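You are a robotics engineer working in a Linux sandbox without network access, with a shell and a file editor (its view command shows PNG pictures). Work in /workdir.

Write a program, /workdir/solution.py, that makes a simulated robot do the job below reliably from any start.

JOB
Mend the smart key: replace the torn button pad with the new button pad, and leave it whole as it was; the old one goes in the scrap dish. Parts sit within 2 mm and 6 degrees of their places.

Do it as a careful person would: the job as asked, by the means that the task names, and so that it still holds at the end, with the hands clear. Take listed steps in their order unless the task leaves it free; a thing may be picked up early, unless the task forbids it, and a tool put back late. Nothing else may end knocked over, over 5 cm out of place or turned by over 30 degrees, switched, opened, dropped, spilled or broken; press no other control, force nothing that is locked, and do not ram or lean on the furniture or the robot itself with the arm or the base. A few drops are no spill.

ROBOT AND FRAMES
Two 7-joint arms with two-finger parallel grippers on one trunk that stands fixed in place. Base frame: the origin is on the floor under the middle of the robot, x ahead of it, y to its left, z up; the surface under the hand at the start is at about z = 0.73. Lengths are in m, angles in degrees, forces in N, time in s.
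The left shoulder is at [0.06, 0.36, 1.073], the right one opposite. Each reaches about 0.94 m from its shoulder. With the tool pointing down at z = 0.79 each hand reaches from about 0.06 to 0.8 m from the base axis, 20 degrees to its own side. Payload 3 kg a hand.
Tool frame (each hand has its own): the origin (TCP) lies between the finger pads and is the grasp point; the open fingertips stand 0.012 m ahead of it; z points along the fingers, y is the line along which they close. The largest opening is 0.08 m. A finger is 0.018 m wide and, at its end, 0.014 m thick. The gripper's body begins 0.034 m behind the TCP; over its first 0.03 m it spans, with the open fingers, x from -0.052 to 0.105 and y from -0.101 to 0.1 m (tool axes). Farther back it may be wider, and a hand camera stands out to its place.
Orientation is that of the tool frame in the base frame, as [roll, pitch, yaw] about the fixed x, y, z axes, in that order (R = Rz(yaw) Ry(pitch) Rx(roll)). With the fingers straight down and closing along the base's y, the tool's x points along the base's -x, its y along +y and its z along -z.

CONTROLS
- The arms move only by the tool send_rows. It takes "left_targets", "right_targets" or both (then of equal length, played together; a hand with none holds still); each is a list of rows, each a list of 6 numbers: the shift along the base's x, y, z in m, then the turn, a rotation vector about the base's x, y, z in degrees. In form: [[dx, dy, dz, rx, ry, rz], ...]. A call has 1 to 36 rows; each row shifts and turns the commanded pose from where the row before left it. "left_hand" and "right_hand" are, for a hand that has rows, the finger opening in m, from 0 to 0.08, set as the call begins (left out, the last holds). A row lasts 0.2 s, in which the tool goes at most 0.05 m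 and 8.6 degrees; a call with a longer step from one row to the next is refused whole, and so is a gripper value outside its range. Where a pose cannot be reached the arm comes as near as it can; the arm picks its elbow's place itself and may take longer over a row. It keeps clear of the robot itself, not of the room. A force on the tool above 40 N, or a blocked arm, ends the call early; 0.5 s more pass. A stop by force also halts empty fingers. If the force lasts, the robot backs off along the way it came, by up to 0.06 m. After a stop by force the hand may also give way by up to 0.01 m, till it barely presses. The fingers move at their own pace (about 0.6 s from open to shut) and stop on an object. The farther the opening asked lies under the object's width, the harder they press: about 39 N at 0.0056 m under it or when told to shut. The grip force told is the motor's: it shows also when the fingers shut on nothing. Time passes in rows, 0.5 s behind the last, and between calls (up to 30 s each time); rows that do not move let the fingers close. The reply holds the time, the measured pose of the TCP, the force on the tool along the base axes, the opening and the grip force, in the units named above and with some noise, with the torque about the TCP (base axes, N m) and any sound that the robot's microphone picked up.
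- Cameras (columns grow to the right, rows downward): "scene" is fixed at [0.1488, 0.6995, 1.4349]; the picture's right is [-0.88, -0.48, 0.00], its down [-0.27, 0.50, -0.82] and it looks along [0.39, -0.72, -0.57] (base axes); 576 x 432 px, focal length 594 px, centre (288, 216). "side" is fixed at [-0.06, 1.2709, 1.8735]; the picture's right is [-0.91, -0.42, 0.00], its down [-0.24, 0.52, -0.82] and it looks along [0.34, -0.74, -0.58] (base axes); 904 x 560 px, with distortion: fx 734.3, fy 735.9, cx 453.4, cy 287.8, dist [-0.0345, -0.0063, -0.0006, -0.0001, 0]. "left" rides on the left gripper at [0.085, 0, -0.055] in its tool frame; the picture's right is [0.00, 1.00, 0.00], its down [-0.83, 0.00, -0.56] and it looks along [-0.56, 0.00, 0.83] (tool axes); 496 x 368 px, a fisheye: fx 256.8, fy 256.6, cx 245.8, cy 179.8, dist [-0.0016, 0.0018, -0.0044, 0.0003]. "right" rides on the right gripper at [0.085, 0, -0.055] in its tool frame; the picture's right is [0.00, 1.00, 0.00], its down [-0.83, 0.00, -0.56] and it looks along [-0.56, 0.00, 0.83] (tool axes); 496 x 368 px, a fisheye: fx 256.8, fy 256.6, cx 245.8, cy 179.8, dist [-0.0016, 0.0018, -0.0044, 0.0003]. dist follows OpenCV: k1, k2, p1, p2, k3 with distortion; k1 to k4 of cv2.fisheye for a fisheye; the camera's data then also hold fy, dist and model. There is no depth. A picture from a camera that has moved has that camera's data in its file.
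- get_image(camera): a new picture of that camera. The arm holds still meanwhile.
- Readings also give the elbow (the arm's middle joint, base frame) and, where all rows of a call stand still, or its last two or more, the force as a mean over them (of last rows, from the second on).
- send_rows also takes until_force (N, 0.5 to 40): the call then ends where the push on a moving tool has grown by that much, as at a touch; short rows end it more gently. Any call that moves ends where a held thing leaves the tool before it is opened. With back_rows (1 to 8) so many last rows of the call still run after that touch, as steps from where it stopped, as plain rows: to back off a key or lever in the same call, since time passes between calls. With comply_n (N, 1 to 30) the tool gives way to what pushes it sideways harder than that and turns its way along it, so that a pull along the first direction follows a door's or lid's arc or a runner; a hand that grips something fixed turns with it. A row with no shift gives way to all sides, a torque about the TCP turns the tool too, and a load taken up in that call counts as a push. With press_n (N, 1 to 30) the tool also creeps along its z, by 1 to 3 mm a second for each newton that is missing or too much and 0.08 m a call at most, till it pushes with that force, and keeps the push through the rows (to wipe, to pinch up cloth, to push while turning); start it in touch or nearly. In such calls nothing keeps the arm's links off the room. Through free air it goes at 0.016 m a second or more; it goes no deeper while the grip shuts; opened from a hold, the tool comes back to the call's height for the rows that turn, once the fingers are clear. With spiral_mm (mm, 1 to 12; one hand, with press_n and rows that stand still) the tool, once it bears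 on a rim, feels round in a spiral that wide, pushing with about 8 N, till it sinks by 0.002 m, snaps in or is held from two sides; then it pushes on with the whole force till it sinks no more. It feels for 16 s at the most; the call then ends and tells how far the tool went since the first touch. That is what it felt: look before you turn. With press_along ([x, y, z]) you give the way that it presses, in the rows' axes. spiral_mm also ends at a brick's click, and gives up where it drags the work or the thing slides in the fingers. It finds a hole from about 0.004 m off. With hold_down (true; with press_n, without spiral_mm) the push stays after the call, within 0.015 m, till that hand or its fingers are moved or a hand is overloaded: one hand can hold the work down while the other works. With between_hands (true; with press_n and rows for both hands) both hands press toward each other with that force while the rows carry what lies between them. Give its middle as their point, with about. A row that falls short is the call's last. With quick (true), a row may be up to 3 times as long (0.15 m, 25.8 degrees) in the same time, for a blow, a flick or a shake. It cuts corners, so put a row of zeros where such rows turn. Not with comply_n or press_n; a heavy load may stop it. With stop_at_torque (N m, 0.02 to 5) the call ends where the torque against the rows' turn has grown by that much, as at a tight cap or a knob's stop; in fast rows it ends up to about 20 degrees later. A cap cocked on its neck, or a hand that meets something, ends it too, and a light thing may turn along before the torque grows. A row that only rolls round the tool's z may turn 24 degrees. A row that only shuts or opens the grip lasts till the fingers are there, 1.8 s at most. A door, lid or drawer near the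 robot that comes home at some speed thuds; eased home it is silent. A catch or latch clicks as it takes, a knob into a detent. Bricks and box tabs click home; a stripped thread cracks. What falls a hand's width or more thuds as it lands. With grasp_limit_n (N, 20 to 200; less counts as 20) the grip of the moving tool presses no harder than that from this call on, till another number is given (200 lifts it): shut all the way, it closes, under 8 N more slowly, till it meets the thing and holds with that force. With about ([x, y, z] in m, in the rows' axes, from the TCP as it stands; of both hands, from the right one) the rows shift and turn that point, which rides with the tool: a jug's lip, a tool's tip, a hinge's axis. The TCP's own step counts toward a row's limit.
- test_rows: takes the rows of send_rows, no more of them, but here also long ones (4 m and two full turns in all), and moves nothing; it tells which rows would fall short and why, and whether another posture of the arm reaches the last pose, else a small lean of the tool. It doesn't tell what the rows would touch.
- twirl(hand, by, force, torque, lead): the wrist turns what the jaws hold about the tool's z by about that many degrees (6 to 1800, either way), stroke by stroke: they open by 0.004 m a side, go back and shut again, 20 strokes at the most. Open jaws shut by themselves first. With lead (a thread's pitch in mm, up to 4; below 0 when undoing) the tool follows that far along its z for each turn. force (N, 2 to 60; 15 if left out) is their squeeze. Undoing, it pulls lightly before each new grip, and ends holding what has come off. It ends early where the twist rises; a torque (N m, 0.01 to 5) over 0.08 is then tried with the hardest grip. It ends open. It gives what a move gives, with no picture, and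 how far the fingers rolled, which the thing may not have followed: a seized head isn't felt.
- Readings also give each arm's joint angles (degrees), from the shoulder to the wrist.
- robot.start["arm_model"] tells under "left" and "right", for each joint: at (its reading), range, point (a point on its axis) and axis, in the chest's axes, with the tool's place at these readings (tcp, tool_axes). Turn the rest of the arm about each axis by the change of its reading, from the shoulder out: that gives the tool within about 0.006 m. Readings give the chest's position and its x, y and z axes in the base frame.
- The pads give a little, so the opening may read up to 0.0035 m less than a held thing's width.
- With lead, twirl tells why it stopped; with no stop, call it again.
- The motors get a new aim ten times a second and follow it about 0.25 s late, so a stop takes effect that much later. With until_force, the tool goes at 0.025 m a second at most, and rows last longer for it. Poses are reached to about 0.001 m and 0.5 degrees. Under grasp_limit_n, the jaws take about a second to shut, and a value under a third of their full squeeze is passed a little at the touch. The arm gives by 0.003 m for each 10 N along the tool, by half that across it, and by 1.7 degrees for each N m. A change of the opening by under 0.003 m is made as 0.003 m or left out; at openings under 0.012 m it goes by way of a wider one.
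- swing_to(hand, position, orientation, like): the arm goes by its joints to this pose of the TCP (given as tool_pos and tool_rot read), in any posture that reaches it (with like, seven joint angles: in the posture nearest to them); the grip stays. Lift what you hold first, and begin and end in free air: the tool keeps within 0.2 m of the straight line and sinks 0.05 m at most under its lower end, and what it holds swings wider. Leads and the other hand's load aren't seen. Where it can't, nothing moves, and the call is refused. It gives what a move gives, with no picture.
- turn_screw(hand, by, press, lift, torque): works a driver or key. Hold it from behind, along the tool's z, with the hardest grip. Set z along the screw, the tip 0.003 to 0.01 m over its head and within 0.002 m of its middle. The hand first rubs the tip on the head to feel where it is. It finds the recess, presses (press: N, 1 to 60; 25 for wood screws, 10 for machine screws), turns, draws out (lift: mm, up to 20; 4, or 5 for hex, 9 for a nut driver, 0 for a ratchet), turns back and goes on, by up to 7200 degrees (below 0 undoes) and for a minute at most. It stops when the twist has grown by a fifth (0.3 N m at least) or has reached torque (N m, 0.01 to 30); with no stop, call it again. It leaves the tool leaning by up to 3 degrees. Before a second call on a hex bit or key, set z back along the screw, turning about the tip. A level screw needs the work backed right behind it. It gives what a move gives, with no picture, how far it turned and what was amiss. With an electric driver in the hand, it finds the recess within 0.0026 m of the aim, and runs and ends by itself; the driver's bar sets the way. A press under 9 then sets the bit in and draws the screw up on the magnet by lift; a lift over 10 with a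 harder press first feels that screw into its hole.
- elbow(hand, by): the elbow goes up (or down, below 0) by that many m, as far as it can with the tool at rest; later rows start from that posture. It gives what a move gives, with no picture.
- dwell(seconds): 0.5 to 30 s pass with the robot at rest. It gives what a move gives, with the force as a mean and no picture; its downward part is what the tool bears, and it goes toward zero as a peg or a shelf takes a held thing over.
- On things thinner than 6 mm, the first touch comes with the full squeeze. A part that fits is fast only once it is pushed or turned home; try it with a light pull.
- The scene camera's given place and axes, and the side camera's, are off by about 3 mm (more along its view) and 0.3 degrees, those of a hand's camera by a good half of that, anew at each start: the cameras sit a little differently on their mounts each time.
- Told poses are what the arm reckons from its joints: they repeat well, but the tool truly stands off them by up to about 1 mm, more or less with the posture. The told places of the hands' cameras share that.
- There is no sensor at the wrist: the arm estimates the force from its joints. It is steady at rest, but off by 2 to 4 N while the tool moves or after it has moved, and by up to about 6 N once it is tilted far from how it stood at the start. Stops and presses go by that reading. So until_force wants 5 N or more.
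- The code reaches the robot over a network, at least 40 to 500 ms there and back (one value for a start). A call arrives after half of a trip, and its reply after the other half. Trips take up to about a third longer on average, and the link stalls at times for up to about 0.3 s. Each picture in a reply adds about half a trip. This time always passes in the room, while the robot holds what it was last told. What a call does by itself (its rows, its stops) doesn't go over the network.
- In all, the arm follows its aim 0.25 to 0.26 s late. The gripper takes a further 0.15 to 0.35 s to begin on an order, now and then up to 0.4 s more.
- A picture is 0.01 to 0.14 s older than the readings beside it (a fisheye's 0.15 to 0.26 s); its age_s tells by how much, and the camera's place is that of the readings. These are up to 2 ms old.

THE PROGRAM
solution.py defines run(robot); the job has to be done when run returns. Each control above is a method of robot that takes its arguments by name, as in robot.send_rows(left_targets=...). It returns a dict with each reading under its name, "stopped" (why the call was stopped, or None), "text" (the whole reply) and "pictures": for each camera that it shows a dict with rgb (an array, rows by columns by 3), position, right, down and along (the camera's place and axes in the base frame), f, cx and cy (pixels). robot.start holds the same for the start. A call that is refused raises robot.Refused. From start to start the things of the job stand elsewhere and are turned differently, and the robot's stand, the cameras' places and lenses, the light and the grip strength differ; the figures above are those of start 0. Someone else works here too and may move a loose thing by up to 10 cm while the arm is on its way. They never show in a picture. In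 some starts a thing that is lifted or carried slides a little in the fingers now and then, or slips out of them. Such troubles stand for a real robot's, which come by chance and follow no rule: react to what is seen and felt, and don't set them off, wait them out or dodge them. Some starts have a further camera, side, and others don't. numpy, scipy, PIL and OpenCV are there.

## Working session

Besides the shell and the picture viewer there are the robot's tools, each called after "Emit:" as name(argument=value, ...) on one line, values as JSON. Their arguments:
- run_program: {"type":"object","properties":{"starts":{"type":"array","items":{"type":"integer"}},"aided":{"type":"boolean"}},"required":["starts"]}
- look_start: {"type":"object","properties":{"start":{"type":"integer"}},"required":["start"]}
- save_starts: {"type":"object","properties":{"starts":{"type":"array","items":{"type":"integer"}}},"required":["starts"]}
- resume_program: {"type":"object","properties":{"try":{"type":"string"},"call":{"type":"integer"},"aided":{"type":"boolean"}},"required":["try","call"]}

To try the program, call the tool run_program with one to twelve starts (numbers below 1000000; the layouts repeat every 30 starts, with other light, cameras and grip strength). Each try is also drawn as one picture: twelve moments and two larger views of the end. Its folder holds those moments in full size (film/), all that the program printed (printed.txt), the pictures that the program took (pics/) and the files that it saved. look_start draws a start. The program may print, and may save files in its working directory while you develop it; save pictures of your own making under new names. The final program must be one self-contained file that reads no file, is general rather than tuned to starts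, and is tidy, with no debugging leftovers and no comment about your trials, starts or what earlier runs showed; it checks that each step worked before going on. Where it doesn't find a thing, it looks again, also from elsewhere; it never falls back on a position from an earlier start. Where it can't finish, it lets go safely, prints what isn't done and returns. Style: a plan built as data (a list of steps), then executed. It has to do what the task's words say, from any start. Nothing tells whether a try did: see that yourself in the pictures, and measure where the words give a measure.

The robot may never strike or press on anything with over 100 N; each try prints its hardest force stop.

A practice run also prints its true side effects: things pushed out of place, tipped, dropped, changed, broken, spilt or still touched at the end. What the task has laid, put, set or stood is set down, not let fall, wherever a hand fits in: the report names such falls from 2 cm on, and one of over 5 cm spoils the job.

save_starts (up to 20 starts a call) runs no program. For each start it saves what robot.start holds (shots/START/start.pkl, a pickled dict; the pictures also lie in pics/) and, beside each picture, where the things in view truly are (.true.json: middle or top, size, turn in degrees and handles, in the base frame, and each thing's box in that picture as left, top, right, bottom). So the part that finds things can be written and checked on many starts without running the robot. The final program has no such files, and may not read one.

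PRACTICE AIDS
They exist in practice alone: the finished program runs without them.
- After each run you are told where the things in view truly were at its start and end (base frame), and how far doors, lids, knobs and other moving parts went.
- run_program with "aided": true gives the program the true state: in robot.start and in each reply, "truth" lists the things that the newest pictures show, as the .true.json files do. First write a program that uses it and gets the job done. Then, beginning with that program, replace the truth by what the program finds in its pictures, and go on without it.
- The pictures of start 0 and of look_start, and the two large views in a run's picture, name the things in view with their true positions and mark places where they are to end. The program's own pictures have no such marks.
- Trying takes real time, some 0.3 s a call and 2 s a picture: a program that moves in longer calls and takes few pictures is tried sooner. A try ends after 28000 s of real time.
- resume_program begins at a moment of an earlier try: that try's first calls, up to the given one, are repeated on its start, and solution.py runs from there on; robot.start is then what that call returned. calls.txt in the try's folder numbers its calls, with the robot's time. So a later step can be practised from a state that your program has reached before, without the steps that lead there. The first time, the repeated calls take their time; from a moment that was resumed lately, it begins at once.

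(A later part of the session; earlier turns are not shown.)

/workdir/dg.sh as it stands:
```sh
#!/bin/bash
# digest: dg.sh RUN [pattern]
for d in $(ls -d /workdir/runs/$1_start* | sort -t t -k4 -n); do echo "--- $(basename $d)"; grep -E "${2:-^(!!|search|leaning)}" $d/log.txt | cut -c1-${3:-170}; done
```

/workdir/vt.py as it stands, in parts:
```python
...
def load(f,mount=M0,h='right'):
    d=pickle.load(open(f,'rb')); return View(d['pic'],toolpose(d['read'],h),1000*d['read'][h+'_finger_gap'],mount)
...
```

Emit:
run_program(starts=[61,62,63,64,65,66,67,68,69,70,71,72], aided=true)

```text
start 61: the program ran to its end; ended at 398 s after 266 calls; force stops 0; side effects: none; picture: runs/044_start61/film.png
truly, at the start (base frame, m): new button pad middle [0.38, 0.006, 0.747], turned -115.0 degrees; smart key cover middle [0.465, -0.01, 0.763], turned -90.0 degrees; scrap top [0.552, -0.033, 0.734], turned -82.0 degrees; smart key shell middle [0.465, -0.003, 0.757], turned -90.0 degrees; scrap dish middle [0.552, -0.033, 0.74], turned -82.0 degrees; polishing cloth middle [0.507, 0.353, 0.755], its own corners [[0.464, 0.328, 0.748], [0.518, 0.255, 0.733], [0.56, 0.351, 0.733], [0.444, 0.466, 0.733]], 22% lying open; pad rest middle [0.38, 0.006, 0.738], turned -115.0 degrees; smart key leaflet middle [0.793, 0.107, 0.863], turned -90.0 degrees; open plastic bag middle [0.8, -0.195, 0.789]; small plastic bag middle [0.808, -0.302, 0.744]; small plastic bag middle [0.813, -0.385, 0.744]
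truly, at the end (base frame, m): new button pad middle [0.464, -0.009, 0.755], turned -90.0 degrees; smart key cover middle [0.465, -0.01, 0.763], turned -90.0 degrees; torn button pad middle [0.553, -0.033, 0.737], turned -172.0 degrees; scrap top [0.552, -0.033, 0.734], turned -82.0 degrees; smart key shell middle [0.465, -0.003, 0.757], turned -90.0 degrees; pad rest middle [0.38, 0.006, 0.738], turned -115.0 degrees; scrap dish middle [0.552, -0.033, 0.74], turned -82.0 degrees; care kit case middle [0.45, 0.645, 0.744], turned -90.0 degrees; polishing cloth middle [0.507, 0.353, 0.755], its own corners [[0.464, 0.328, 0.748], [0.518, 0.255, 0.733], [0.56, 0.351, 0.733], [0.444, 0.466, 0.733]], 22% lying open; smart key leaflet middle [0.793, 0.107, 0.863], turned -90.0 degrees; open plastic bag middle [0.8, -0.195, 0.789]
The key is mended.

start 62: the program ran to its end; ended at 583 s after 323 calls; force stops 0; side effects: none; picture: runs/044_start62/film.png
truly, at the start (base frame, m): new button pad middle [0.496, -0.033, 0.747], turned -103.0 degrees; smart key cover middle [0.615, -0.01, 0.763], turned -90.0 degrees; scrap top [0.72, -0.034, 0.734], turned -105.0 degrees; smart key shell middle [0.615, -0.003, 0.757], turned -90.0 degrees; pad rest middle [0.496, -0.033, 0.738], turned -103.0 degrees; polishing cloth middle [0.657, 0.353, 0.755], its own corners [[0.614, 0.328, 0.748], [0.668, 0.255, 0.733], [0.71, 0.352, 0.733], [0.594, 0.466, 0.733]], 22% lying open; scrap dish middle [0.72, -0.034, 0.74], turned -105.0 degrees; smart key leaflet middle [0.952, 0.133, 0.863], turned -89.0 degrees; open plastic bag middle [0.95, -0.195, 0.789]
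truly, at the end (base frame, m): new button pad middle [0.614, -0.01, 0.755], turned -90.0 degrees; smart key cover middle [0.614, -0.01, 0.763], turned -90.0 degrees; torn button pad middle [0.721, -0.032, 0.737], turned 165.0 degrees; scrap top [0.721, -0.033, 0.734], turned -105.0 degrees; smart key shell middle [0.614, -0.004, 0.757], turned -90.0 degrees; scrap dish middle [0.721, -0.033, 0.74], turned -105.0 degrees; pad rest middle [0.496, -0.033, 0.738], turned -103.0 degrees; care kit case middle [0.6, 0.645, 0.744], turned -90.0 degrees; smart key leaflet middle [0.952, 0.133, 0.863], turned -89.0 degrees; polishing cloth middle [0.657, 0.353, 0.755], its own corners [[0.614, 0.328, 0.748], [0.668, 0.255, 0.733], [0.71, 0.352, 0.733], [0.594, 0.466, 0.733]], 22% lying open; open plastic bag middle [0.95, -0.195, 0.789]
pull the cover off: the cover does not come off
seat the new pad: stopped in row 3 (right hand): the held thing left the tool; the commanded pose is now the measured one
The key is mended.

start 63: the program ran to its end; ended at 479 s after 265 calls; force stops 1, the hardest at 40 N; side effects: none; picture: runs/044_start63/film.png
truly, at the start (base frame, m): new button pad middle [0.326, 0.05, 0.747], turned -119.0 degrees; smart key cover middle [0.465, 0.09, 0.763], turned -90.0 degrees; scrap top [0.592, 0.126, 0.734], turned 142.0 degrees; polishing cloth middle [0.507, 0.453, 0.755], its own corners [[0.464, 0.428, 0.748], [0.518, 0.355, 0.733], [0.56, 0.451, 0.733], [0.444, 0.566, 0.733]], 22% lying open; smart key shell middle [0.465, 0.097, 0.757], turned -90.0 degrees; open plastic bag middle [0.8, -0.095, 0.789]; scrap dish middle [0.592, 0.126, 0.74], turned 142.0 degrees; smart key leaflet middle [0.805, 0.279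, 0.863], turned -91.0 degrees; small plastic bag middle [0.808, -0.202, 0.744]; small plastic bag middle [0.813, -0.285, 0.744]; pad rest middle [0.326, 0.05, 0.738], turned -119.0 degrees
truly, at the end (base frame, m): new button pad middle [0.464, 0.09, 0.755], turned -91.0 degrees; smart key cover middle [0.465, 0.09, 0.763], turned -91.0 degrees; torn button pad middle [0.592, 0.127, 0.737], turned 142.0 degrees; scrap top [0.592, 0.126, 0.734], turned 142.0 degrees; smart key shell middle [0.465, 0.096, 0.757], turned -91.0 degrees; scrap dish middle [0.592, 0.126, 0.74], turned 142.0 degrees; pad rest middle [0.326, 0.05, 0.738], turned -119.0 degrees; polishing cloth middle [0.507, 0.453, 0.755], its own corners [[0.464, 0.428, 0.748], [0.518, 0.355, 0.733], [0.56, 0.451, 0.733], [0.444, 0.566, 0.733]], 22% lying open; care kit case middle [0.45, 0.745, 0.744], turned -90.0 degrees; smart key leaflet middle [0.805, 0.279, 0.863], turned -91.0 degrees; open plastic bag middle [0.8, -0.095, 0.789]
pull the cover off: stopped in row 6 (left hand): the force on the tool passed its limit at 40 N (the readings are from after the stop); the commanded pose is now the measured one
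The key is mended.

start 64: the program ran to its end; ended at 398 s after 255 calls; force stops 0; side effects: none; picture: runs/044_start64/film.png
truly, at the start (base frame, m): new button pad middle [0.326, -0.04, 0.747], turned -112.0 degrees; smart key cover middle [0.465, -0.01, 0.763], turned -90.0 degrees; scrap top [0.577, -0.023, 0.734], turned 45.0 degrees; polishing cloth middle [0.507, 0.353, 0.755], its own corners [[0.464, 0.328, 0.748], [0.518, 0.255, 0.733], [0.56, 0.352, 0.733], [0.444, 0.466, 0.733]], 22% lying open; smart key leaflet middle [0.792, 0.127, 0.863], turned -91.0 degrees; smart key shell middle [0.465, -0.003, 0.757], turned -90.0 degrees; scrap dish middle [0.577, -0.023, 0.74], turned 45.0 degrees; pad rest middle [0.326, -0.04, 0.738], turned -112.0 degrees; open plastic bag middle [0.8, -0.195, 0.789]; small plastic bag middle [0.808, -0.302, 0.744]
truly, at the end (base frame, m): new button pad middle [0.465, -0.01, 0.755], turned -91.0 degrees; smart key cover middle [0.465, -0.01, 0.763], turned -91.0 degrees; torn button pad middle [0.578, -0.023, 0.737], turned -136.0 degrees; scrap top [0.577, -0.023, 0.734], turned 45.0 degrees; smart key shell middle [0.465, -0.004, 0.757], turned -91.0 degrees; scrap dish middle [0.577, -0.023, 0.74], turned 45.0 degrees; pad rest middle [0.326, -0.04, 0.738], turned -112.0 degrees; care kit case middle [0.45, 0.645, 0.744], turned -90.0 degrees; polishing cloth middle [0.507, 0.353, 0.755], its own corners [[0.464, 0.328, 0.748], [0.518, 0.255, 0.733], [0.56, 0.352, 0.733], [0.444, 0.466, 0.733]], 22% lying open; smart key leaflet middle [0.792, 0.127, 0.863], turned -91.0 degrees; open plastic bag middle [0.8, -0.195, 0.789]
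The key is mended.

start 65: the program ran to its end; ended at 411 s after 259 calls; force stops 0; side effects: none; picture: runs/044_start65/film.png
truly, at the start (base frame, m): new button pad middle [0.402, 0.003, 0.747], turned -86.0 degrees; smart key cover middle [0.465, 0.04, 0.763], turned -90.0 degrees; scrap top [0.587, 0.038, 0.734], turned -175.0 degrees; smart key shell middle [0.465, 0.047, 0.757], turned -90.0 degrees; scrap dish middle [0.587, 0.038, 0.74], turned -175.0 degrees; polishing cloth middle [0.507, 0.403, 0.755], its own corners [[0.464, 0.378, 0.748], [0.518, 0.305, 0.733], [0.56, 0.402, 0.733], [0.444, 0.516, 0.733]], 22% lying open; open plastic bag middle [0.8, -0.145, 0.789]; pad rest middle [0.402, 0.003, 0.738], turned -86.0 degrees; smart key leaflet middle [0.809, 0.155, 0.863], turned -90.0 degrees; small plastic bag middle [0.808, -0.252, 0.744]; small plastic bag middle [0.813, -0.335, 0.744]
truly, at the end (base frame, m): new button pad middle [0.466, 0.039, 0.755], turned -90.0 degrees; smart key cover middle [0.465, 0.039, 0.763], turned -90.0 degrees; torn button pad middle [0.586, 0.039, 0.737], turned -175.0 degrees; scrap top [0.587, 0.039, 0.734], turned -175.0 degrees; smart key shell middle [0.465, 0.046, 0.757], turned -90.0 degrees; pad rest middle [0.402, 0.003, 0.738], turned -86.0 degrees; scrap dish middle [0.587, 0.039, 0.74], turned -175.0 degrees; polishing cloth middle [0.507, 0.403, 0.755], its own corners [[0.464, 0.378, 0.748], [0.518, 0.305, 0.733], [0.56, 0.402, 0.733], [0.444, 0.516, 0.733]], 22% lying open; care kit case middle [0.45, 0.695, 0.744], turned -90.0 degrees; smart key leaflet middle [0.809, 0.155, 0.863], turned -90.0 degrees; open plastic bag middle [0.8, -0.145, 0.789]
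The key is mended.

start 66: the program ran to its end; ended at 393 s after 257 calls; force stops 0; side effects: none; picture: runs/044_start66/film.png
truly, at the start (base frame, m): new button pad middle [0.428, -0.053, 0.747], turned -81.0 degrees; smart key cover middle [0.565, -0.06, 0.763], turned -90.0 degrees; scrap top [0.66, -0.069, 0.734], turned -118.0 degrees; smart key shell middle [0.565, -0.053, 0.757], turned -90.0 degrees; polishing cloth middle [0.607, 0.303, 0.755], its own corners [[0.564, 0.278, 0.748], [0.618, 0.205, 0.733], [0.66, 0.302, 0.733], [0.544, 0.416, 0.733]], 22% lying open; pad rest middle [0.428, -0.053, 0.738], turned -81.0 degrees; scrap dish middle [0.66, -0.069, 0.74], turned -118.0 degrees
truly, at the end (base frame, m): new button pad middle [0.565, -0.06, 0.755], turned -90.0 degrees; smart key cover middle [0.564, -0.06, 0.763], turned -90.0 degrees; torn button pad middle [0.66, -0.069, 0.737], turned 151.0 degrees; scrap top [0.661, -0.069, 0.734], turned -118.0 degrees; smart key shell middle [0.564, -0.054, 0.757], turned -90.0 degrees; scrap dish middle [0.661, -0.069, 0.74], turned -118.0 degrees; pad rest middle [0.428, -0.053, 0.738], turned -81.0 degrees; care kit case middle [0.55, 0.595, 0.744], turned -90.0 degrees; smart key leaflet middle [0.9, 0.063, 0.863], turned -93.0 degrees; polishing cloth middle [0.607, 0.303, 0.755], its own corners [[0.564, 0.278, 0.748], [0.618, 0.205, 0.733], [0.66, 0.302, 0.733], [0.544, 0.416, 0.733]], 22% lying open; open plastic bag middle [0.9, -0.245, 0.789]
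The key is mended.

start 67: the program ran to its end; ended at 517 s after 300 calls; force stops 0; side effects: none; picture: runs/044_start67/film.png
truly, at the start (base frame, m): new button pad middle [0.516, 0.013, 0.747], turned -80.0 degrees; smart key cover middle [0.615, 0.04, 0.763], turned -90.0 degrees; scrap top [0.74, 0.022, 0.734], turned -76.0 degrees; smart key shell middle [0.615, 0.047, 0.757], turned -90.0 degrees; pad rest middle [0.516, 0.013, 0.738], turned -80.0 degrees; polishing cloth middle [0.657, 0.403, 0.755], its own corners [[0.614, 0.378, 0.748], [0.668, 0.305, 0.733], [0.71, 0.402, 0.733], [0.594, 0.516, 0.733]], 22% lying open
truly, at the end (base frame, m): new button pad middle [0.615, 0.041, 0.755], turned -90.0 degrees; smart key cover middle [0.615, 0.041, 0.763], turned -90.0 degrees; torn button pad middle [0.741, 0.022, 0.737], turned -166.0 degrees; scrap top [0.74, 0.023, 0.734], turned -76.0 degrees; smart key shell middle [0.615, 0.047, 0.757], turned -90.0 degrees; pad rest middle [0.516, 0.013, 0.738], turned -80.0 degrees; scrap dish middle [0.74, 0.023, 0.74], turned -76.0 degrees; care kit case middle [0.6, 0.695, 0.744], turned -90.0 degrees; smart key leaflet middle [0.958, 0.148, 0.863], turned -92.0 degrees; polishing cloth middle [0.657, 0.403, 0.755], its own corners [[0.614, 0.378, 0.748], [0.668, 0.305, 0.733], [0.71, 0.402, 0.733], [0.594, 0.516, 0.733]], 22% lying open; open plastic bag middle [0.95, -0.145, 0.789]
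pull the cover off: the cover does not come off
The key is mended.

start 68: the program ran to its end; ended at 498 s after 275 calls; force stops 0; side effects: none; picture: runs/044_start68/film.png
truly, at the start (base frame, m): new button pad middle [0.381, 0.076, 0.747], turned -52.0 degrees; smart key cover middle [0.515, 0.09, 0.763], turned -90.0 degrees; scrap top [0.609, 0.094, 0.734], turned -72.0 degrees; polishing cloth middle [0.557, 0.453, 0.755], its own corners [[0.513, 0.428, 0.748], [0.568, 0.355, 0.733], [0.61, 0.452, 0.733], [0.494, 0.566, 0.733]], 22% lying open; smart key shell middle [0.515, 0.097, 0.757], turned -90.0 degrees; smart key leaflet middle [0.851, 0.211, 0.863], turned -91.0 degrees; scrap dish middle [0.609, 0.094, 0.74], turned -72.0 degrees; pad rest middle [0.381, 0.076, 0.738], turned -52.0 degrees; open plastic bag middle [0.85, -0.095, 0.789]
truly, at the end (base frame, m): new button pad middle [0.514, 0.09, 0.755], turned -91.0 degrees; smart key cover middle [0.514, 0.09, 0.763], turned -90.0 degrees; torn button pad middle [0.608, 0.093, 0.737], turned -162.0 degrees; scrap top [0.609, 0.094, 0.734], turned -72.0 degrees; smart key shell middle [0.514, 0.096, 0.757], turned -90.0 degrees; scrap dish middle [0.609, 0.094, 0.74], turned -72.0 degrees; pad rest middle [0.381, 0.076, 0.738], turned -52.0 degrees; polishing cloth middle [0.557, 0.453, 0.755], its own corners [[0.513, 0.428, 0.748], [0.568, 0.355, 0.733], [0.61, 0.452, 0.733], [0.494, 0.566, 0.733]], 22% lying open; smart key leaflet middle [0.851, 0.211, 0.863], turned -91.0 degrees; care kit case middle [0.5, 0.745, 0.744], turned -90.0 degrees; open plastic bag middle [0.85, -0.095, 0.789]
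The key is mended.

start 69: the program ran to its end; ended at 451 s after 269 calls; force stops 0; side effects: none; picture: runs/044_start69/film.png
truly, at the start (base frame, m): new button pad middle [0.396, -0.091, 0.747], turned -107.0 degrees; smart key cover middle [0.515, -0.11, 0.763], turned -90.0 degrees; scrap top [0.614, -0.13, 0.734], turned -95.0 degrees; smart key shell middle [0.515, -0.103, 0.757], turned -90.0 degrees; pad rest middle [0.396, -0.091, 0.738], turned -107.0 degrees; polishing cloth middle [0.557, 0.253, 0.755], its own corners [[0.514, 0.228, 0.748], [0.568, 0.155, 0.733], [0.61, 0.252, 0.733], [0.494, 0.366, 0.733]], 22% lying open; scrap dish middle [0.614, -0.13, 0.74], turned -95.0 degrees; smart key leaflet middle [0.846, 0.028, 0.863], turned -95.0 degrees; open plastic bag middle [0.85, -0.295, 0.789]
truly, at the end (base frame, m): new button pad middle [0.516, -0.11, 0.755], turned -90.0 degrees; smart key cover middle [0.515, -0.11, 0.763], turned -90.0 degrees; torn button pad middle [0.613, -0.13, 0.737], turned 175.0 degrees; scrap top [0.614, -0.13, 0.734], turned -95.0 degrees; smart key shell middle [0.515, -0.104, 0.757], turned -90.0 degrees; scrap dish middle [0.614, -0.13, 0.74], turned -95.0 degrees; pad rest middle [0.397, -0.091, 0.738], turned -107.0 degrees; care kit case middle [0.5, 0.545, 0.744], turned -90.0 degrees; smart key leaflet middle [0.846, 0.028, 0.863], turned -95.0 degrees; polishing cloth middle [0.557, 0.253, 0.755], its own corners [[0.514, 0.228, 0.748], [0.568, 0.155, 0.733], [0.61, 0.252, 0.733], [0.494, 0.366, 0.733]], 22% lying open; open plastic bag middle [0.85, -0.295, 0.789]
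The key is mended.

start 70: the program ran to its end; ended at 504 s after 255 calls; force stops 0; side effects: none; picture: runs/044_start70/film.png
truly, at the start (base frame, m): new button pad middle [0.33, -0.104, 0.747], turned -55.0 degrees; smart key cover middle [0.465, -0.06, 0.763], turned -90.0 degrees; scrap top [0.554, -0.085, 0.734], turned -81.0 degrees; smart key leaflet middle [0.804, 0.06, 0.863], turned -88.0 degrees; polishing cloth middle [0.507, 0.303, 0.755], its own corners [[0.464, 0.278, 0.748], [0.518, 0.205, 0.733], [0.56, 0.301, 0.733], [0.444, 0.416, 0.733]], 22% lying open; open plastic bag middle [0.8, -0.245, 0.789]; scrap dish middle [0.554, -0.085, 0.74], turned -81.0 degrees; smart key shell middle [0.465, -0.053, 0.757], turned -90.0 degrees; small plastic bag middle [0.808, -0.352, 0.744]; small plastic bag middle [0.813, -0.435, 0.744]; pad rest middle [0.33, -0.104, 0.738], turned -55.0 degrees
truly, at the end (base frame, m): new button pad middle [0.466, -0.06, 0.755], turned -90.0 degrees; smart key cover middle [0.465, -0.06, 0.763], turned -90.0 degrees; torn button pad middle [0.554, -0.085, 0.737], turned -171.0 degrees; scrap top [0.554, -0.085, 0.734], turned -81.0 degrees; smart key shell middle [0.465, -0.053, 0.757], turned -90.0 degrees; scrap dish middle [0.554, -0.085, 0.74], turned -81.0 degrees; pad rest middle [0.33, -0.104, 0.738], turned -56.0 degrees; care kit case middle [0.45, 0.595, 0.744], turned -90.0 degrees; polishing cloth middle [0.507, 0.303, 0.755], its own corners [[0.464, 0.278, 0.748], [0.518, 0.205, 0.733], [0.56, 0.301, 0.733], [0.444, 0.416, 0.733]], 22% lying open; smart key leaflet middle [0.804, 0.06, 0.863], turned -88.0 degrees; open plastic bag middle [0.8, -0.245, 0.789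]
The key is mended.

start 71: the program ran to its end; ended at 550 s after 347 calls; force stops 0; side effects: none; picture: runs/044_start71/film.png
truly, at the start (base frame, m): new button pad middle [0.465, -0.032, 0.747], turned -115.0 degrees; smart key cover middle [0.565, -0.01, 0.763], turned -90.0 degrees; scrap top [0.71, -0.002, 0.734], turned -71.0 degrees; polishing cloth middle [0.607, 0.353, 0.755], its own corners [[0.564, 0.328, 0.748], [0.618, 0.255, 0.733], [0.66, 0.351, 0.733], [0.544, 0.466, 0.733]], 22% lying open; pad rest middle [0.465, -0.032, 0.738], turned -115.0 degrees; smart key shell middle [0.565, -0.003, 0.757], turned -90.0 degrees; smart key leaflet middle [0.909, 0.171, 0.863], turned -92.0 degrees; scrap dish middle [0.71, -0.002, 0.74], turned -71.0 degrees
truly, at the end (base frame, m): new button pad middle [0.565, -0.011, 0.755], turned -89.0 degrees; smart key cover middle [0.565, -0.01, 0.763], turned -90.0 degrees; torn button pad middle [0.71, -0.003, 0.737], turned -161.0 degrees; scrap top [0.71, -0.002, 0.734], turned -71.0 degrees; smart key shell middle [0.564, -0.004, 0.757], turned -90.0 degrees; pad rest middle [0.465, -0.032, 0.738], turned -115.0 degrees; scrap dish middle [0.71, -0.002, 0.74], turned -71.0 degrees; care kit case middle [0.55, 0.645, 0.744], turned -90.0 degrees; polishing cloth middle [0.607, 0.353, 0.755], its own corners [[0.564, 0.328, 0.748], [0.618, 0.255, 0.733], [0.66, 0.351, 0.733], [0.544, 0.466, 0.733]], 22% lying open; smart key leaflet middle [0.909, 0.171, 0.863], turned -92.0 degrees; open plastic bag middle [0.9, -0.195, 0.789]
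pull the cover off: the cover does not come off
pull the cover off: the left hand does not get where it should
pull the cover off: the left hand does not get where it should
The key is mended.

start 72: the program ran to its end; ended at 399 s after 253 calls; force stops 0; side effects: none; picture: runs/044_start72/film.png
truly, at the start (base frame, m): new button pad middle [0.452, -0.019, 0.747], turned -78.0 degrees; smart key cover middle [0.515, -0.06, 0.763], turned -90.0 degrees; scrap top [0.642, -0.067, 0.734], turned -62.0 degrees; polishing cloth middle [0.557, 0.303, 0.755], its own corners [[0.514, 0.278, 0.748], [0.568, 0.205, 0.733], [0.61, 0.301, 0.733], [0.494, 0.416, 0.733]], 22% lying open; smart key shell middle [0.515, -0.053, 0.757], turned -90.0 degrees; pad rest middle [0.452, -0.019, 0.738], turned -78.0 degrees; scrap dish middle [0.642, -0.067, 0.74], turned -62.0 degrees; smart key leaflet middle [0.855, 0.076, 0.863], turned -91.0 degrees
truly, at the end (base frame, m): new button pad middle [0.514, -0.061, 0.755], turned -90.0 degrees; smart key cover middle [0.514, -0.061, 0.763], turned -90.0 degrees; torn button pad middle [0.642, -0.068, 0.737], turned -153.0 degrees; scrap top [0.642, -0.067, 0.734], turned -62.0 degrees; smart key shell middle [0.514, -0.054, 0.757], turned -90.0 degrees; pad rest middle [0.452, -0.019, 0.738], turned -78.0 degrees; scrap dish middle [0.642, -0.067, 0.74], turned -62.0 degrees; care kit case middle [0.5, 0.595, 0.744], turned -90.0 degrees; smart key leaflet middle [0.855, 0.076, 0.863], turned -91.0 degrees; polishing cloth middle [0.557, 0.303, 0.755], its own corners [[0.514, 0.278, 0.748], [0.568, 0.205, 0.733], [0.61, 0.301, 0.733], [0.494, 0.416, 0.733]], 22% lying open; open plastic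 bag middle [0.85, -0.245, 0.789]
The key is mended.
```

```bash
cd /workdir && ./dg.sh 044 '^(!!|pull|search|insert key)' 120; for s in 62 63 67 71; do echo "=== $s"; sed -n '/== pull the cover/,/== lay the cover/p' runs/044_start$s/log.txt | grep -B5 -A9 -E "^pull|force on the tool passed" | cut -c1-130 | head -18; done
```

```text
--- 044_start61
pull 16.74 [-1.1, 2.1, -0.9] [-2.4, 13.9, 9.4] False
--- 044_start62
pull 7.64 [8.5, 2.6, -18.1] [-8.6, 16.5, 12.2] True
!! the cover does not come off
pull 16.64 [0.8, 0.1, -1.4] [-4.3, 15.1, 7.3] False
!! stopped in row 3 (right hand): the held thing left the tool; the commanded pose is now the measured one
--- 044_start63
!! stopped in row 6 (left hand): the force on the tool passed its limit at 40 N (the readings are from after the stop); 
--- 044_start64
pull 16.41 [0.7, -0.2, -0.3] [-3.6, 15.8, 9.5] False
--- 044_start65
pull 16.60 [-0.1, -0.9, -1.3] [-2.9, 16.9, 8.9] False
--- 044_start66
pull 17.66 [0.4, 0.4, 0.6] [-5.9, 16.1, 7.7] False
--- 044_start67
pull 7.92 [5.2, 2.9, -18.9] [-7.5, 15.3, 12.6] True
!! the cover does not come off
pull 16.82 [0.0, -1.8, -1.4] [-2.5, 13.7, 7.9] False
--- 044_start68
pull 16.47 [0.0, 1.6, -1.9] [-3.1, 17.2, 9.5] False
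--- 044_start69
pull 16.68 [1.3, 1.4, 0.0] [-3.0, 16.0, 8.0] False
--- 044_start70
pull 16.58 [1.5, 1.5, 0.3] [-6.2, 17.2, 9.6] False
--- 044_start71
pull 14.14 [-0.1, -3.7, -7.3] [-2.0, 7.7, 9.8] True
!! the cover does not come off
!! the left hand does not get where it should
!! the left hand does not get where it should
pull 16.24 [-1.5, 1.3, -2.1] [-3.4, 16.2, 6.4] False
--- 044_start72
pull 17.34 [1.2, 0.8, -0.2] [-5.2, 16.8, 7.0] False
=== 62
      #35 l n2 [615.4, 48.9, 764.4] F [2.30 -0.80 2.40] g 36.4/0  
      #36 l n8 [615.4, 48.9, 764.4] F [2.20 -0.70 2.50] g 24.8/36  
      #37 l n4 [616.1, 48.1, 764.1] F [-3.70 16.90 8.40] g 24.8/36  
      #38 r n8 [615.8, -1.0, 775.5] F [-0.30 -0.70 2.90] g 41.4/36  pop
      #39 r n6 [615.9, -1.0, 778.0] F [8.20 3.40 -17.70] g 41.4/36  snap
pull 7.64 [8.5, 2.6, -18.1] [-8.6, 16.5, 12.2] True
      #40 l n4 [614.9, 45.6, 768.9] F [2.10 1.70 10.10] g 24.8/36  
      #41 l n4 [614.9, 46.4, 770.4] F [2.70 0.60 7.40] g 24.8/36  
      #42 l n4 [615.1, 46.8, 771.4] F [4.10 0.80 5.60] g 24.8/36  
      #43 r n4 [614.7, -2.1, 784.0] F [-2.20 -1.70 -5.20] g 41.4/36  
      #44 r n4 [614.7, -2.5, 783.2] F [-3.70 0.00 -2.70] g 41.4/36  
      #45 r n4 [614.0, -2.4, 782.3] F [-3.00 -0.40 -1.40] g 41.4/36  
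      #46 r n5 [614.1, -2.6, 782.9] F [-0.10 1.10 1.40] g 46.4/0  
      #47 r n2 [613.9, -2.5, 794.4] F [-0.60 0.70 0.60] g 46.4/0  
      #48 l n4 [615.7, 48.5, 764.5] F [2.20 -0.90 1.00] g 24.8/36  
--
      #72 l n2 [615.2, 49.8, 764.4] F [1.80 -2.20 1.70] g 35.6/0  
      #73 l n8 [615.1, 49.8, 764.4] F [1.60 -2.20 1.90] g 24.8/36  
=== 63
      #32 l n2 [464.8, 148.6, 765.0] F [1.00 1.00 2.20] g 36.3/0  
      #33 l n2 [464.7, 148.5, 763.9] F [0.70 0.70 2.20] g 36.3/0  
      #34 l n8 [464.7, 148.5, 764.0] F [0.50 0.60 2.20] g 24.8/24  
      #35 l n4 [465.6, 146.8, 763.7] F [-1.40 15.40 10.20] g 25.3/25  
      #36 r n8 [465.1, 99.3, 775.2] F [1.90 0.30 4.20] g 41.6/24  
      #37 r n6 [463.8, 99.6, 780.8] F [2.00 -0.20 0.60] g 41.6/24 stopped in row 6 (left hand): the force on the tool passed its l
      #38 r n5 [464.0, 99.8, 780.9] F [1.80 -0.10 0.90] g 46.7/0  
      #39 r n3 [464.4, 99.5, 794.2] F [0.40 -0.40 0.30] g 46.7/0  
      #40 l n3 [464.8, 147.3, 763.9] F [0.60 -2.10 0.50] g 25.1/24  
      #41 l n2 [464.8, 147.4, 763.9] F [1.00 -3.80 0.20] g 25.1/24  
      #42 l n2 [464.8, 147.4, 763.9] F [1.00 -3.90 0.10] g 25.1/24  
      #43 l n2 [464.7, 147.5, 764.2] F [1.20 -6.00 -0.30] g 25.1/24  
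      #44 l n2 [464.8, 147.6, 764.2] F [1.10 -8.20 0.10] g 25.1/23  
      #45 l n5 [464.7, 147.4, 763.8] F [0.20 0.00 0.80] g 36.1/0  
      #46 l n6 [464.3, 179.1, 819.4] F [0.20 -0.80 0.70] g 36.1/0  
      #47 l n4 [464.3, 217.4, 910.6] F [-0.80 -0.90 1.20] g 36.1/0  
      #48 l n5 [465.0, 217.3, 1020.7] F [1.80 0.40 0.60] g 36.1/0  
      #49 l n10 [400.2, 519.1, 1020.9] F [-0.30 -2.20 0.80] g 80.0/0  
=== 67
      #31 l n2 [615.2, 99.2, 764.4] F [0.80 -2.20 0.50] g 36.3/0  
      #32 l n8 [615.1, 99.1, 764.4] F [0.70 -2.30 0.50] g 24.8/22  
      #33 l n4 [616.4, 98.4, 764.4] F [-4.40 12.90 8.70] g 24.8/23  
      #34 r n8 [615.1, 48.9, 775.4] F [-1.10 0.40 1.50] g 41.6/23  pop
      #35 r n6 [614.9, 49.1, 778.5] F [4.90 3.60 -17.50] g 41.6/23  snap
pull 7.92 [5.2, 2.9, -18.9] [-7.5, 15.3, 12.6] True
      #36 l n4 [614.1, 96.8, 767.6] F [4.80 -4.60 -4.60] g 25.1/23  
      #37 l n4 [615.2, 96.0, 767.3] F [2.50 -4.70 -3.80] g 25.1/23  
      #38 l n4 [615.2, 95.9, 766.6] F [1.20 -4.20 -1.70] g 25.1/23  
      #39 r n4 [614.9, 48.3, 782.0] F [-0.40 4.30 2.10] g 41.6/22  
      #40 r n5 [614.9, 47.6, 782.3] F [0.10 0.90 1.70] g 46.7/0  
      #41 r n3 [615.7, 47.4, 794.6] F [-0.80 2.00 0.80] g 46.7/0  
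      #42 l n3 [615.3, 99.4, 764.8] F [-0.50 -0.70 0.10] g 25.1/23  
      #43 l n5 [614.7, 99.1, 765.2] F [0.10 -1.00 0.20] g 36.1/0  
      #44 l n5 [615.7, 125.3, 820.2] F [0.80 -0.70 0.90] g 36.1/0  
--
      #69 l n2 [614.3, 99.1, 764.5] F [-0.10 -1.10 1.00] g 35.7/0  
      #70 l n8 [614.3, 99.2, 764.4] F [0.20 -0.80 1.10] g 24.8/22  
=== 71
      #35 l n2 [564.7, 48.5, 764.0] F [-1.40 2.40 0.60] g 35.9/0  
      #36 l n8 [564.7, 48.5, 764.0] F [-1.70 2.60 0.70] g 25.0/20  
      #37 l n4 [566.0, 47.7, 764.0] F [-5.80 16.40 8.50] g 25.2/20  
      #38 r n8 [564.6, -0.9, 775.1] F [-0.10 0.60 -0.60] g 41.8/20  pop
      #39 r n6 [564.8, -2.3, 784.5] F [0.40 -2.20 -7.40] g 41.8/19  snap
pull 14.14 [-0.1, -3.7, -7.3] [-2.0, 7.7, 9.8] True
      #40 l n4 [565.4, 43.8, 766.7] F [0.30 5.20 3.50] g 25.2/20  
      #41 l n4 [565.8, 44.3, 766.9] F [-0.60 4.70 3.90] g 25.2/20  
      #42 r n4 [564.7, -1.7, 784.4] F [-0.70 -2.20 -4.00] g 41.8/20  
      #43 r n4 [564.4, -1.9, 784.3] F [0.50 3.10 -2.40] g 41.8/20  
      #44 r n5 [564.3, -3.4, 784.2] F [0.80 0.50 -0.20] g 46.7/0  
      #45 r n2 [563.9, -3.0, 794.6] F [-0.20 1.80 -0.60] g 46.7/0  
      #46 l n4 [564.1, 47.6, 764.0] F [0.40 1.30 2.20] g 25.2/20  
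      #47 l n2 [564.8, 48.4, 763.8] F [0.30 1.20 -0.10] g 25.2/20  
      #48 l n5 [564.8, 48.5, 763.8] F [0.30 1.20 -0.20] g 36.2/0  
--
      #124 l n2 [564.5, 48.9, 764.6] F [-0.30 1.30 0.20] g 35.5/0  
      #125 l n8 [564.3, 48.9, 763.7] F [-0.10 2.50 -0.30] g 25.1/20  
```

```bash
cd /workdir && sed -n '/== pull the cover/,/== lay the cover/p' runs/044_start71/log.txt | sed -n '34,125p' | cut -c1-140; grep -n "#37 r" runs/044_start63/log.txt
```

```text
      #45 r n2 [563.9, -3.0, 794.6] F [-0.20 1.80 -0.60] g 46.7/0  
      #46 l n4 [564.1, 47.6, 764.0] F [0.40 1.30 2.20] g 25.2/20  
      #47 l n2 [564.8, 48.4, 763.8] F [0.30 1.20 -0.10] g 25.2/20  
      #48 l n5 [564.8, 48.5, 763.8] F [0.30 1.20 -0.20] g 36.2/0  
      #49 l n6 [564.8, 75.0, 819.5] F [-0.60 2.40 -1.20] g 36.2/0  
      #50 l n4 [564.2, 117.8, 910.5] F [-0.40 2.70 -1.30] g 36.2/0  
      #51 l n5 [564.4, 117.2, 1020.0] F [1.40 2.10 -1.50] g 36.2/0  
      #52 l n14 [400.5, 520.4, 1019.9] F [0.10 0.60 -0.40] g 79.8/0  
!! the cover does not come off
      #53 r n5 [564.2, -3.4, 794.5] F [1.60 1.20 -0.50] g 51.7/0  
      #54 r n8 [564.1, -3.2, 1020.4] F [1.20 1.80 -1.20] g 51.7/0  
      #55 r n15 [400.4, -39.9, 1019.9] F [0.10 0.70 1.40] g 79.7/0  
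   #56 pic right t93
spot [416.7, 148.3, 731.4, 90.0, 0.0, 0.0]
      #57 r n14 [564.3, 40.8, 1020.2] F [0.20 0.60 -0.20] g 59.8/0  
      #58 r n8 [565.6, 40.4, 796.7] F [0.20 0.00 -0.50] g 59.8/0  
      #59 r n1 [565.5, 40.5, 797.0] F [0.20 0.00 -0.60] g 59.8/0  
   #60 pic right t100
seated key [564.6, -9.6, 771.0, 90.0, -0.1, -0.1]@0.93 [0.23, -0.03, 0.63, -0.08, -0.15, 0.02]
      #61 r n2 [565.4, 40.3, 810.0] F [-0.50 1.00 -0.20] g 59.8/0  
      #62 r n5 [564.7, -1.0, 809.6] F [1.00 2.30 -0.70] g 51.7/0  
      #63 r n4 [564.4, -0.8, 774.6] F [1.30 0.80 -0.20] g 51.7/0  
      #64 l n14 [564.5, 116.9, 1020.2] F [-0.30 2.80 -0.70] g 35.6/0  
      #65 l n5 [564.7, 118.0, 910.8] F [-1.10 2.00 -0.50] g 35.6/0  
      #66 l n4 [564.6, 74.7, 819.1] F [-0.30 2.70 -1.20] g 35.6/0  
      #67 l n6 [564.7, 74.9, 819.3] F [-0.30 2.70 -1.20] g 35.6/0  
      #68 l n3 [564.7, 74.9, 819.2] F [-0.50 2.70 -1.40] g 35.6/0  
      #69 l n3 [564.7, 74.9, 819.2] F [-0.50 2.90 -1.30] g 35.6/0  
      #70 l n3 [564.7, 74.9, 819.2] F [-0.30 2.60 -1.30] g 35.6/0  
      #71 l n3 [564.7, 74.9, 819.2] F [-0.50 2.60 -1.10] g 35.6/0  
      #72 l n5 [564.7, 74.9, 819.2] F [-0.40 2.80 -1.10] g 35.6/0  
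      #73 l n2 [564.7, 74.9, 819.2] F [-0.50 2.90 -1.20] g 35.6/0  
      #74 l n4 [563.9, 118.3, 909.8] F [-0.90 2.30 -0.70] g 35.6/0  
      #75 l n5 [564.5, 118.1, 1020.2] F [0.50 3.20 -1.90] g 35.6/0  
      #76 l n14 [399.1, 519.9, 1020.4] F [0.30 1.10 -1.60] g 80.0/0  
!! the left hand does not get where it should
      #77 r n5 [564.3, -0.7, 774.9] F [1.10 0.70 -1.10] g 56.8/0  
      #78 r n3 [564.1, -1.0, 794.8] F [1.90 0.60 -1.60] g 56.8/0  
      #79 r n8 [564.2, -1.6, 1020.6] F [1.00 1.10 0.00] g 56.8/0  
      #80 r n15 [400.4, -38.2, 1020.6] F [0.70 1.30 -0.50] g 79.7/0  
   #81 pic right t135
spot [418.7, 146.5, 731.4, 90.0, 0.0, 0.0]
      #82 r n14 [564.0, 39.5, 1020.2] F [0.40 1.50 -0.40] g 59.8/0  
      #83 r n8 [564.8, 39.9, 796.6] F [0.60 1.30 -1.60] g 59.8/0  
      #84 r n1 [564.9, 39.9, 796.9] F [0.50 1.30 -1.60] g 59.8/0  
   #85 pic right t142
seated key [564.7, -9.7, 771.0, 89.9, 0.0, -0.2]@0.96 [-0.12, -0.09, 0.65, 0.0, -0.19, -0.11]
      #86 r n2 [565.1, 39.4, 809.7] F [0.20 1.10 -0.70] g 59.8/0  
      #87 r n5 [564.7, -0.2, 809.6] F [1.70 2.00 -1.20] g 51.7/0  
      #88 r n4 [564.3, -1.1, 775.2] F [1.40 1.60 -1.30] g 51.7/0  
      #89 r n2 [564.7, -1.6, 775.5] F [0.50 2.80 -0.50] g 51.7/0  
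      #90 r n2 [565.6, -1.3, 774.1] F [0.10 0.40 -0.90] g 51.7/0  
      #91 r n2 [564.0, -0.7, 775.3] F [0.20 0.60 -0.20] g 51.7/0  
      #92 r n2 [564.8, -1.9, 774.2] F [1.60 0.90 -0.70] g 51.7/0  
      #93 l n14 [564.4, 117.5, 1020.7] F [-0.20 2.60 -1.00] g 35.5/0  
      #94 l n5 [565.3, 117.9, 910.2] F [0.00 2.60 -0.60] g 35.5/0  
      #95 l n4 [564.5, 74.6, 819.0] F [-0.40 2.90 -0.60] g 35.5/0  
      #96 l n6 [565.2, 73.6, 818.4] F [-1.10 3.30 -0.30] g 35.5/0  
      #97 l n3 [565.1, 73.6, 818.4] F [-1.20 3.10 -0.40] g 35.5/0  
      #98 l n3 [565.1, 73.6, 818.3] F [-1.00 3.30 -0.50] g 35.5/0  
      #99 l n3 [565.1, 73.6, 818.3] F [-1.10 3.20 -0.40] g 35.5/0  
      #100 l n3 [565.1, 73.7, 818.3] F [-1.10 3.30 -0.60] g 35.5/0  
      #101 l n5 [565.1, 73.7, 818.3] F [-1.20 3.30 -0.40] g 35.5/0  
      #102 l n2 [564.6, 74.8, 819.3] F [-0.20 2.80 -1.40] g 35.5/0  
      #103 l n4 [565.3, 118.0, 910.4] F [-2.10 1.80 -1.40] g 35.5/0  
      #104 l n5 [565.3, 117.6, 1020.7] F [0.30 2.80 -1.10] g 35.5/0  
      #105 l n14 [399.6, 520.6, 1020.2] F [1.50 0.80 0.20] g 80.0/0  
!! the left hand does not get where it should
      #106 r n5 [565.2, -1.2, 774.8] F [1.20 0.30 -1.20] g 56.8/0  
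      #107 r n3 [564.4, -1.5, 795.0] F [0.40 1.50 -0.90] g 56.8/0  
      #108 r n8 [564.3, -1.7, 1019.4] F [-0.60 0.60 -1.00] g 56.8/0  
      #109 r n15 [401.0, -39.9, 1019.7] F [-0.60 1.20 0.10] g 79.7/0  
   #110 pic right t180
spot [419.1, 146.6, 731.4, 89.9, 0.0, 0.0]
      #111 r n14 [564.6, 41.6, 1019.2] F [0.70 0.20 -0.30] g 59.8/0  
      #112 r n8 [565.2, 39.5, 796.8] F [-0.50 0.40 -0.80] g 59.8/0  
      #113 r n1 [565.1, 39.5, 796.9] F [-0.50 0.30 -0.70] g 59.8/0  
   #114 pic right t187
seated key [564.5, -9.8, 770.9, 89.9, 0.1, -0.1]@0.94 [-0.11, 0.2, 0.58, 0.05, -0.14, 0.06]
      #115 r n2 [564.8, 40.5, 809.5] F [0.10 0.90 0.30] g 59.8/0  
      #116 r n5 [564.1, -1.4, 810.2] F [-0.20 0.60 -0.60] g 51.7/0  
      #117 r n4 [565.1, -1.7, 775.2] F [1.60 1.40 0.20] g 51.7/0  
      #118 r n2 [564.8, -1.3, 774.9] F [0.40 0.60 -0.80] g 51.7/0  
      #119 l n14 [565.2, 117.3, 1020.1] F [-1.40 1.40 -0.50] g 35.5/0  
      #120 l n5 [564.7, 118.9, 910.1] F [0.30 2.70 -0.70] g 35.5/0  
      #121 l n4 [565.0, 73.6, 819.7] F [-1.50 2.60 -1.10] g 35.5/0  
      #122 l n6 [564.5, 56.0, 774.2] F [0.50 1.90 -0.90] g 35.5/0  
      #123 l n7 [564.3, 48.8, 764.9] F [-0.50 3.10 -0.70] g 35.5/0  
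      #124 l n2 [564.5, 48.9, 764.6] F [-0.30 1.30 0.20] g 35.5/0  
      #125 l n8 [564.3, 48.9, 763.7] F [-0.10 2.50 -0.30] g 25.1/20  
      #126 l n4 [565.9, 47.4, 763.7] F [-3.80 19.20 6.40] g 25.2/20  
      #127 r n8 [565.4, -1.0, 775.1] F [4.20 2.50 0.50] g 41.8/20  
52:      #37 r n6 [463.8, 99.6, 780.8] F [2.00 -0.20 0.60] g 41.6/24 stopped in row 6 (left hand): the force on the tool passed its limit at 40 N (the readings are from after the stop); the commanded pose is now the measured one pop
```

```bash
cd /workdir && ls runs/044_start71 | head -20; sed -n '62,70p' runs/044_start71/calls.txt | cut -c1-400; python3 - <<'E'
import pickle,glob
for n in (22,60,85,114):
    try:
        d=pickle.load(open('/workdir/runs/044_start71/p%03d.pkl'%n,'rb'))['read']; print(n,d['left_joint angles'],d['right_joint angles'],d['left_elbow'],d['right_elbow'])
    except Exception as e: print(n,e)
E
```

```text
calls.txt
film
film.png
log.txt
p001.pkl
p006.pkl
p008.pkl
p012.pkl
p015.pkl
p018.pkl
p022.pkl
p056.pkl
p060.pkl
p081.pkl
p085.pkl
p110.pkl
p114.pkl
p150.pkl
p154.pkl
p157.pkl
62 103.0 s send_rows
63 104.5 s send_rows
64 108.1 s send_rows
65 109.9 s send_rows
66 112.0 s send_rows
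67 113.1 s send_rows
68 114.0 s send_rows
69 114.8 s send_rows
70 115.7 s send_rows
22 [-7.0, -28.0, -18.2, 153.5, -10.4, 53.8, -61.9] [20.3, 41.2, 19.0, 104.2, -20.1, 37.9, -39.1] [-0.0221, 0.3761, 1.389] [0.3009, -0.242, 1.259]
60 [-6.0, -28.0, -19.3, 153.3, -10.9, 53.9, -61.5] [-106.9, -48.0, 142.2, 102.4, 40.8, 44.0, -76.1] [-0.022, 0.379, 1.389] [0.1889, -0.1078, 1.236]
85 [8.7, -32.1, -33.6, 153.3, -20.8, 55.9, -53.6] [-103.8, -50.0, 138.4, 102.1, 45.2, 46.0, -78.5] [-0.0411, 0.4222, 1.377] [0.1799, -0.099, 1.2289]
114 [9.9, -32.4, -34.9, 153.1, -21.6, 56.0, -53.2] [-108.9, -46.8, 144.5, 102.8, 38.9, 43.0, -75.1] [-0.0419, 0.426, 1.3759] [0.195, -0.114, 1.2401]
```

```bash
cd /workdir && cat > solution.py <<'E'
import numpy as np
def show(r):
    print({k:r[k] for k in r if k.endswith(("pos","angles","elbow","rot"))}, r.get("stopped"))
def run(robot):
    show(robot.start)
    rows=[[0,-0.0189/6,-0.045/6,0,0,0]]*6
    print(robot.test_rows(left_targets=rows)["text"])
    r=robot.send_rows(left_targets=rows); print(r["text"][:700])
    r=robot.elbow(hand="right",by=0.1); print(r["text"][:300]); show(r)
    print(robot.test_rows(left_targets=rows)["text"])
    r=robot.elbow(hand="left",by=0.1); print(r["text"][:300]); show(r)
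    print(robot.test_rows(left_targets=rows)["text"])
E
```

```text
(no output)
```

Emit:
resume_program(try="044_start71", call=66)

```text
start 71: the program ran to its end; ended at 116 s after 6 calls; force stops 0; side effects: none; picture: runs/045_start71/film.png
truly, at the start (base frame, m): new button pad middle [0.465, -0.032, 0.747], turned -115.0 degrees; smart key cover middle [0.565, -0.01, 0.763], turned -90.0 degrees; scrap top [0.71, -0.002, 0.734], turned -71.0 degrees; polishing cloth middle [0.607, 0.353, 0.755], its own corners [[0.564, 0.328, 0.748], [0.618, 0.255, 0.733], [0.66, 0.351, 0.733], [0.544, 0.466, 0.733]], 22% lying open; pad rest middle [0.465, -0.032, 0.738], turned -115.0 degrees; smart key shell middle [0.565, -0.003, 0.757], turned -90.0 degrees; smart key leaflet middle [0.909, 0.171, 0.863], turned -92.0 degrees; scrap dish middle [0.71, -0.002, 0.74], turned -71.0 degrees
truly, at the end (base frame, m): new button pad middle [0.465, -0.032, 0.747], turned -115.0 degrees; smart key cover middle [0.565, -0.01, 0.763], turned -90.0 degrees; scrap top [0.71, -0.002, 0.734], turned -71.0 degrees; smart key shell middle [0.565, -0.004, 0.757], turned -90.0 degrees; pad rest middle [0.465, -0.032, 0.738], turned -115.0 degrees; scrap dish middle [0.71, -0.002, 0.74], turned -71.0 degrees; polishing cloth middle [0.607, 0.353, 0.755], its own corners [[0.564, 0.328, 0.748], [0.618, 0.255, 0.733], [0.66, 0.351, 0.733], [0.544, 0.466, 0.733]], 22% lying open; smart key leaflet middle [0.909, 0.171, 0.863], turned -92.0 degrees; open plastic bag middle [0.9, -0.195, 0.789]
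 degrees; another posture of the arm reaches the last pose)
time: 113.3
left_tool_pos: [0.5649, 0.0749, 0.8194]
left_tool_rot: [-179.9, 35.3, 90.2]
left_ft_force: [-0.5, 2.8, -1.2]
left_torque: [-0.29, -0.09, 0.22]
left_finger_gap: 0.0356
left_grip_force: 0.2
left_joint angles: [53.4, 32.0, -29.8, 121.7, 82.6, 45.7, -130.0]
left_elbow: [0.2292, 0.201, 1.3029]
left hand out of reach, approached as far as the arm can: row 1 (row 1: the arm would meet the other arm; short by 0.008 m and 0.0 degrees)
right_tool_pos: [0.5644, -0.001, 0.775]
right_tool_rot: [179.9, 26.9, -90.2]
right_ft_force: [0.9, 0.8, -0.8]
right_torque: [-0.1, 0.27, 0.0]
right_finger_gap: 0.0517
right_grip_force: 0.0
right_joint angles: [-111.0, -46.3, 141.8, 111.7, 85.8, 45.2, -118.6]
time: 114.5
left_tool_pos: [0.5645, 0.075, 0.8183]
left_tool_rot: [-179.9, 35.3, 90.2]
left_ft_force: [-0.7, 1.4, -0.2]
left_torque: [-0.1, -0.15, 0.26]
left_finger_gap: 0.0356
left_grip_force: 0.1
left_joint angles: [53.4, 32.1, -29.7, 121.7, 82.7, 45.7, -130.2]
left_elbow: [0.2292, 0.201, 1.3029]

{'left_tool_pos': [0.5645, 0.075, 0.8183], 'left_tool_rot': [-179.9, 35.3, 90.2], 'left_joint angles': [53.4, 32.1, -29.7, 121.7, 82.7, 45.7, -130.2], 'left_elbow': [0.2292, 0.201, 1.3029], 'right_tool_pos': [0.5647, -0.0012, 0.7752], 'right_tool_rot': [179.9, 26.9, -90.2], 'right_joint angles': [-121.3, -41.7, 153.7, 112.0, 78.6, 37.8, -117.5], 'right_elbow': [0.229, -0.1521, 1.2599]} None
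left hand would fall short: row 1, 2, 3, 4, 5, 6 (row 1: the arm would meet the other arm; short by 0.006 m and 0.0 degrees; another posture of the arm reaches the last pose)
time: 115.8
left_tool_pos: [0.5646, 0.0751, 0.8186]
left_tool_rot: [-179.9, 35.3, 90.2]
left_ft_force: [-0.2, 0.6, 0.4]
left_torque: [0.01, -0.17, 0.27]
left_finger_gap: 0.0356
left_grip_force: 0.0
left_joint angles: [45.0, 30.0, -20.7, 121.9, 79.1, 41.5, -129.4]
left_elbow: [0.24, 0.2209, 1.3079]
l
{'left_tool_pos': [0.5646, 0.0751, 0.8186], 'left_tool_rot': [-179.9, 35.3, 90.2], 'left_joint angles': [45.0, 30.0, -20.7, 121.9, 79.1, 41.5, -129.4], 'left_elbow': [0.24, 0.2209, 1.3079], 'right_tool_pos': [0.5644, -0.001, 0.7751], 'right_tool_rot': [179.9, 26.9, -90.2], 'right_joint angles': [-121.3, -41.7, 153.7, 112.0, 78.7, 37.9, -117.5], 'right_elbow': [0.229, -0.1521, 1.2599]} None
left hand would fall short: row 1, 2, 3, 4, 5, 6 (row 1: the arm would meet the other arm; short by 0.008 m and 0.0 degrees; another posture of the arm reaches the last pose)
```

```bash
cd /workdir && cat > solution.py <<'E'
import numpy as np
def t(robot, **k):
    s = robot.test_rows(**k)["text"]
    return s[:150].replace("\n"," | ")
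def run(robot):
    for name,d in (("+x",(1,0,0)),("-x",(-1,0,0)),("+y",(0,1,0)),("-y",(0,-1,0)),("+z",(0,0,1)),("-z",(0,0,-1))):
        print(name, t(robot,left_targets=[list(0.003*np.array(d))+[0,0,0]]*12))
    print("one", t(robot,left_targets=[[0,-0.0189,-0.045,0,0,0]]))
    print("two", t(robot,left_targets=[[0,-0.0189/2,-0.045/2,0,0,0]]*2))
    for y in (5,10,20,30):
        print("out",y, t(robot,left_targets=[[0,y/1000,0,0,0,0],[0,0,-0.02,0,0,0],[0,0,-0.025,0,0,0]]+[[0,-(18.9+y)/10000,0,0,0,0]]*10+[[0,-0.0035,-0.005,0,0,0]]*2))
E
```

```text
(no output)
```

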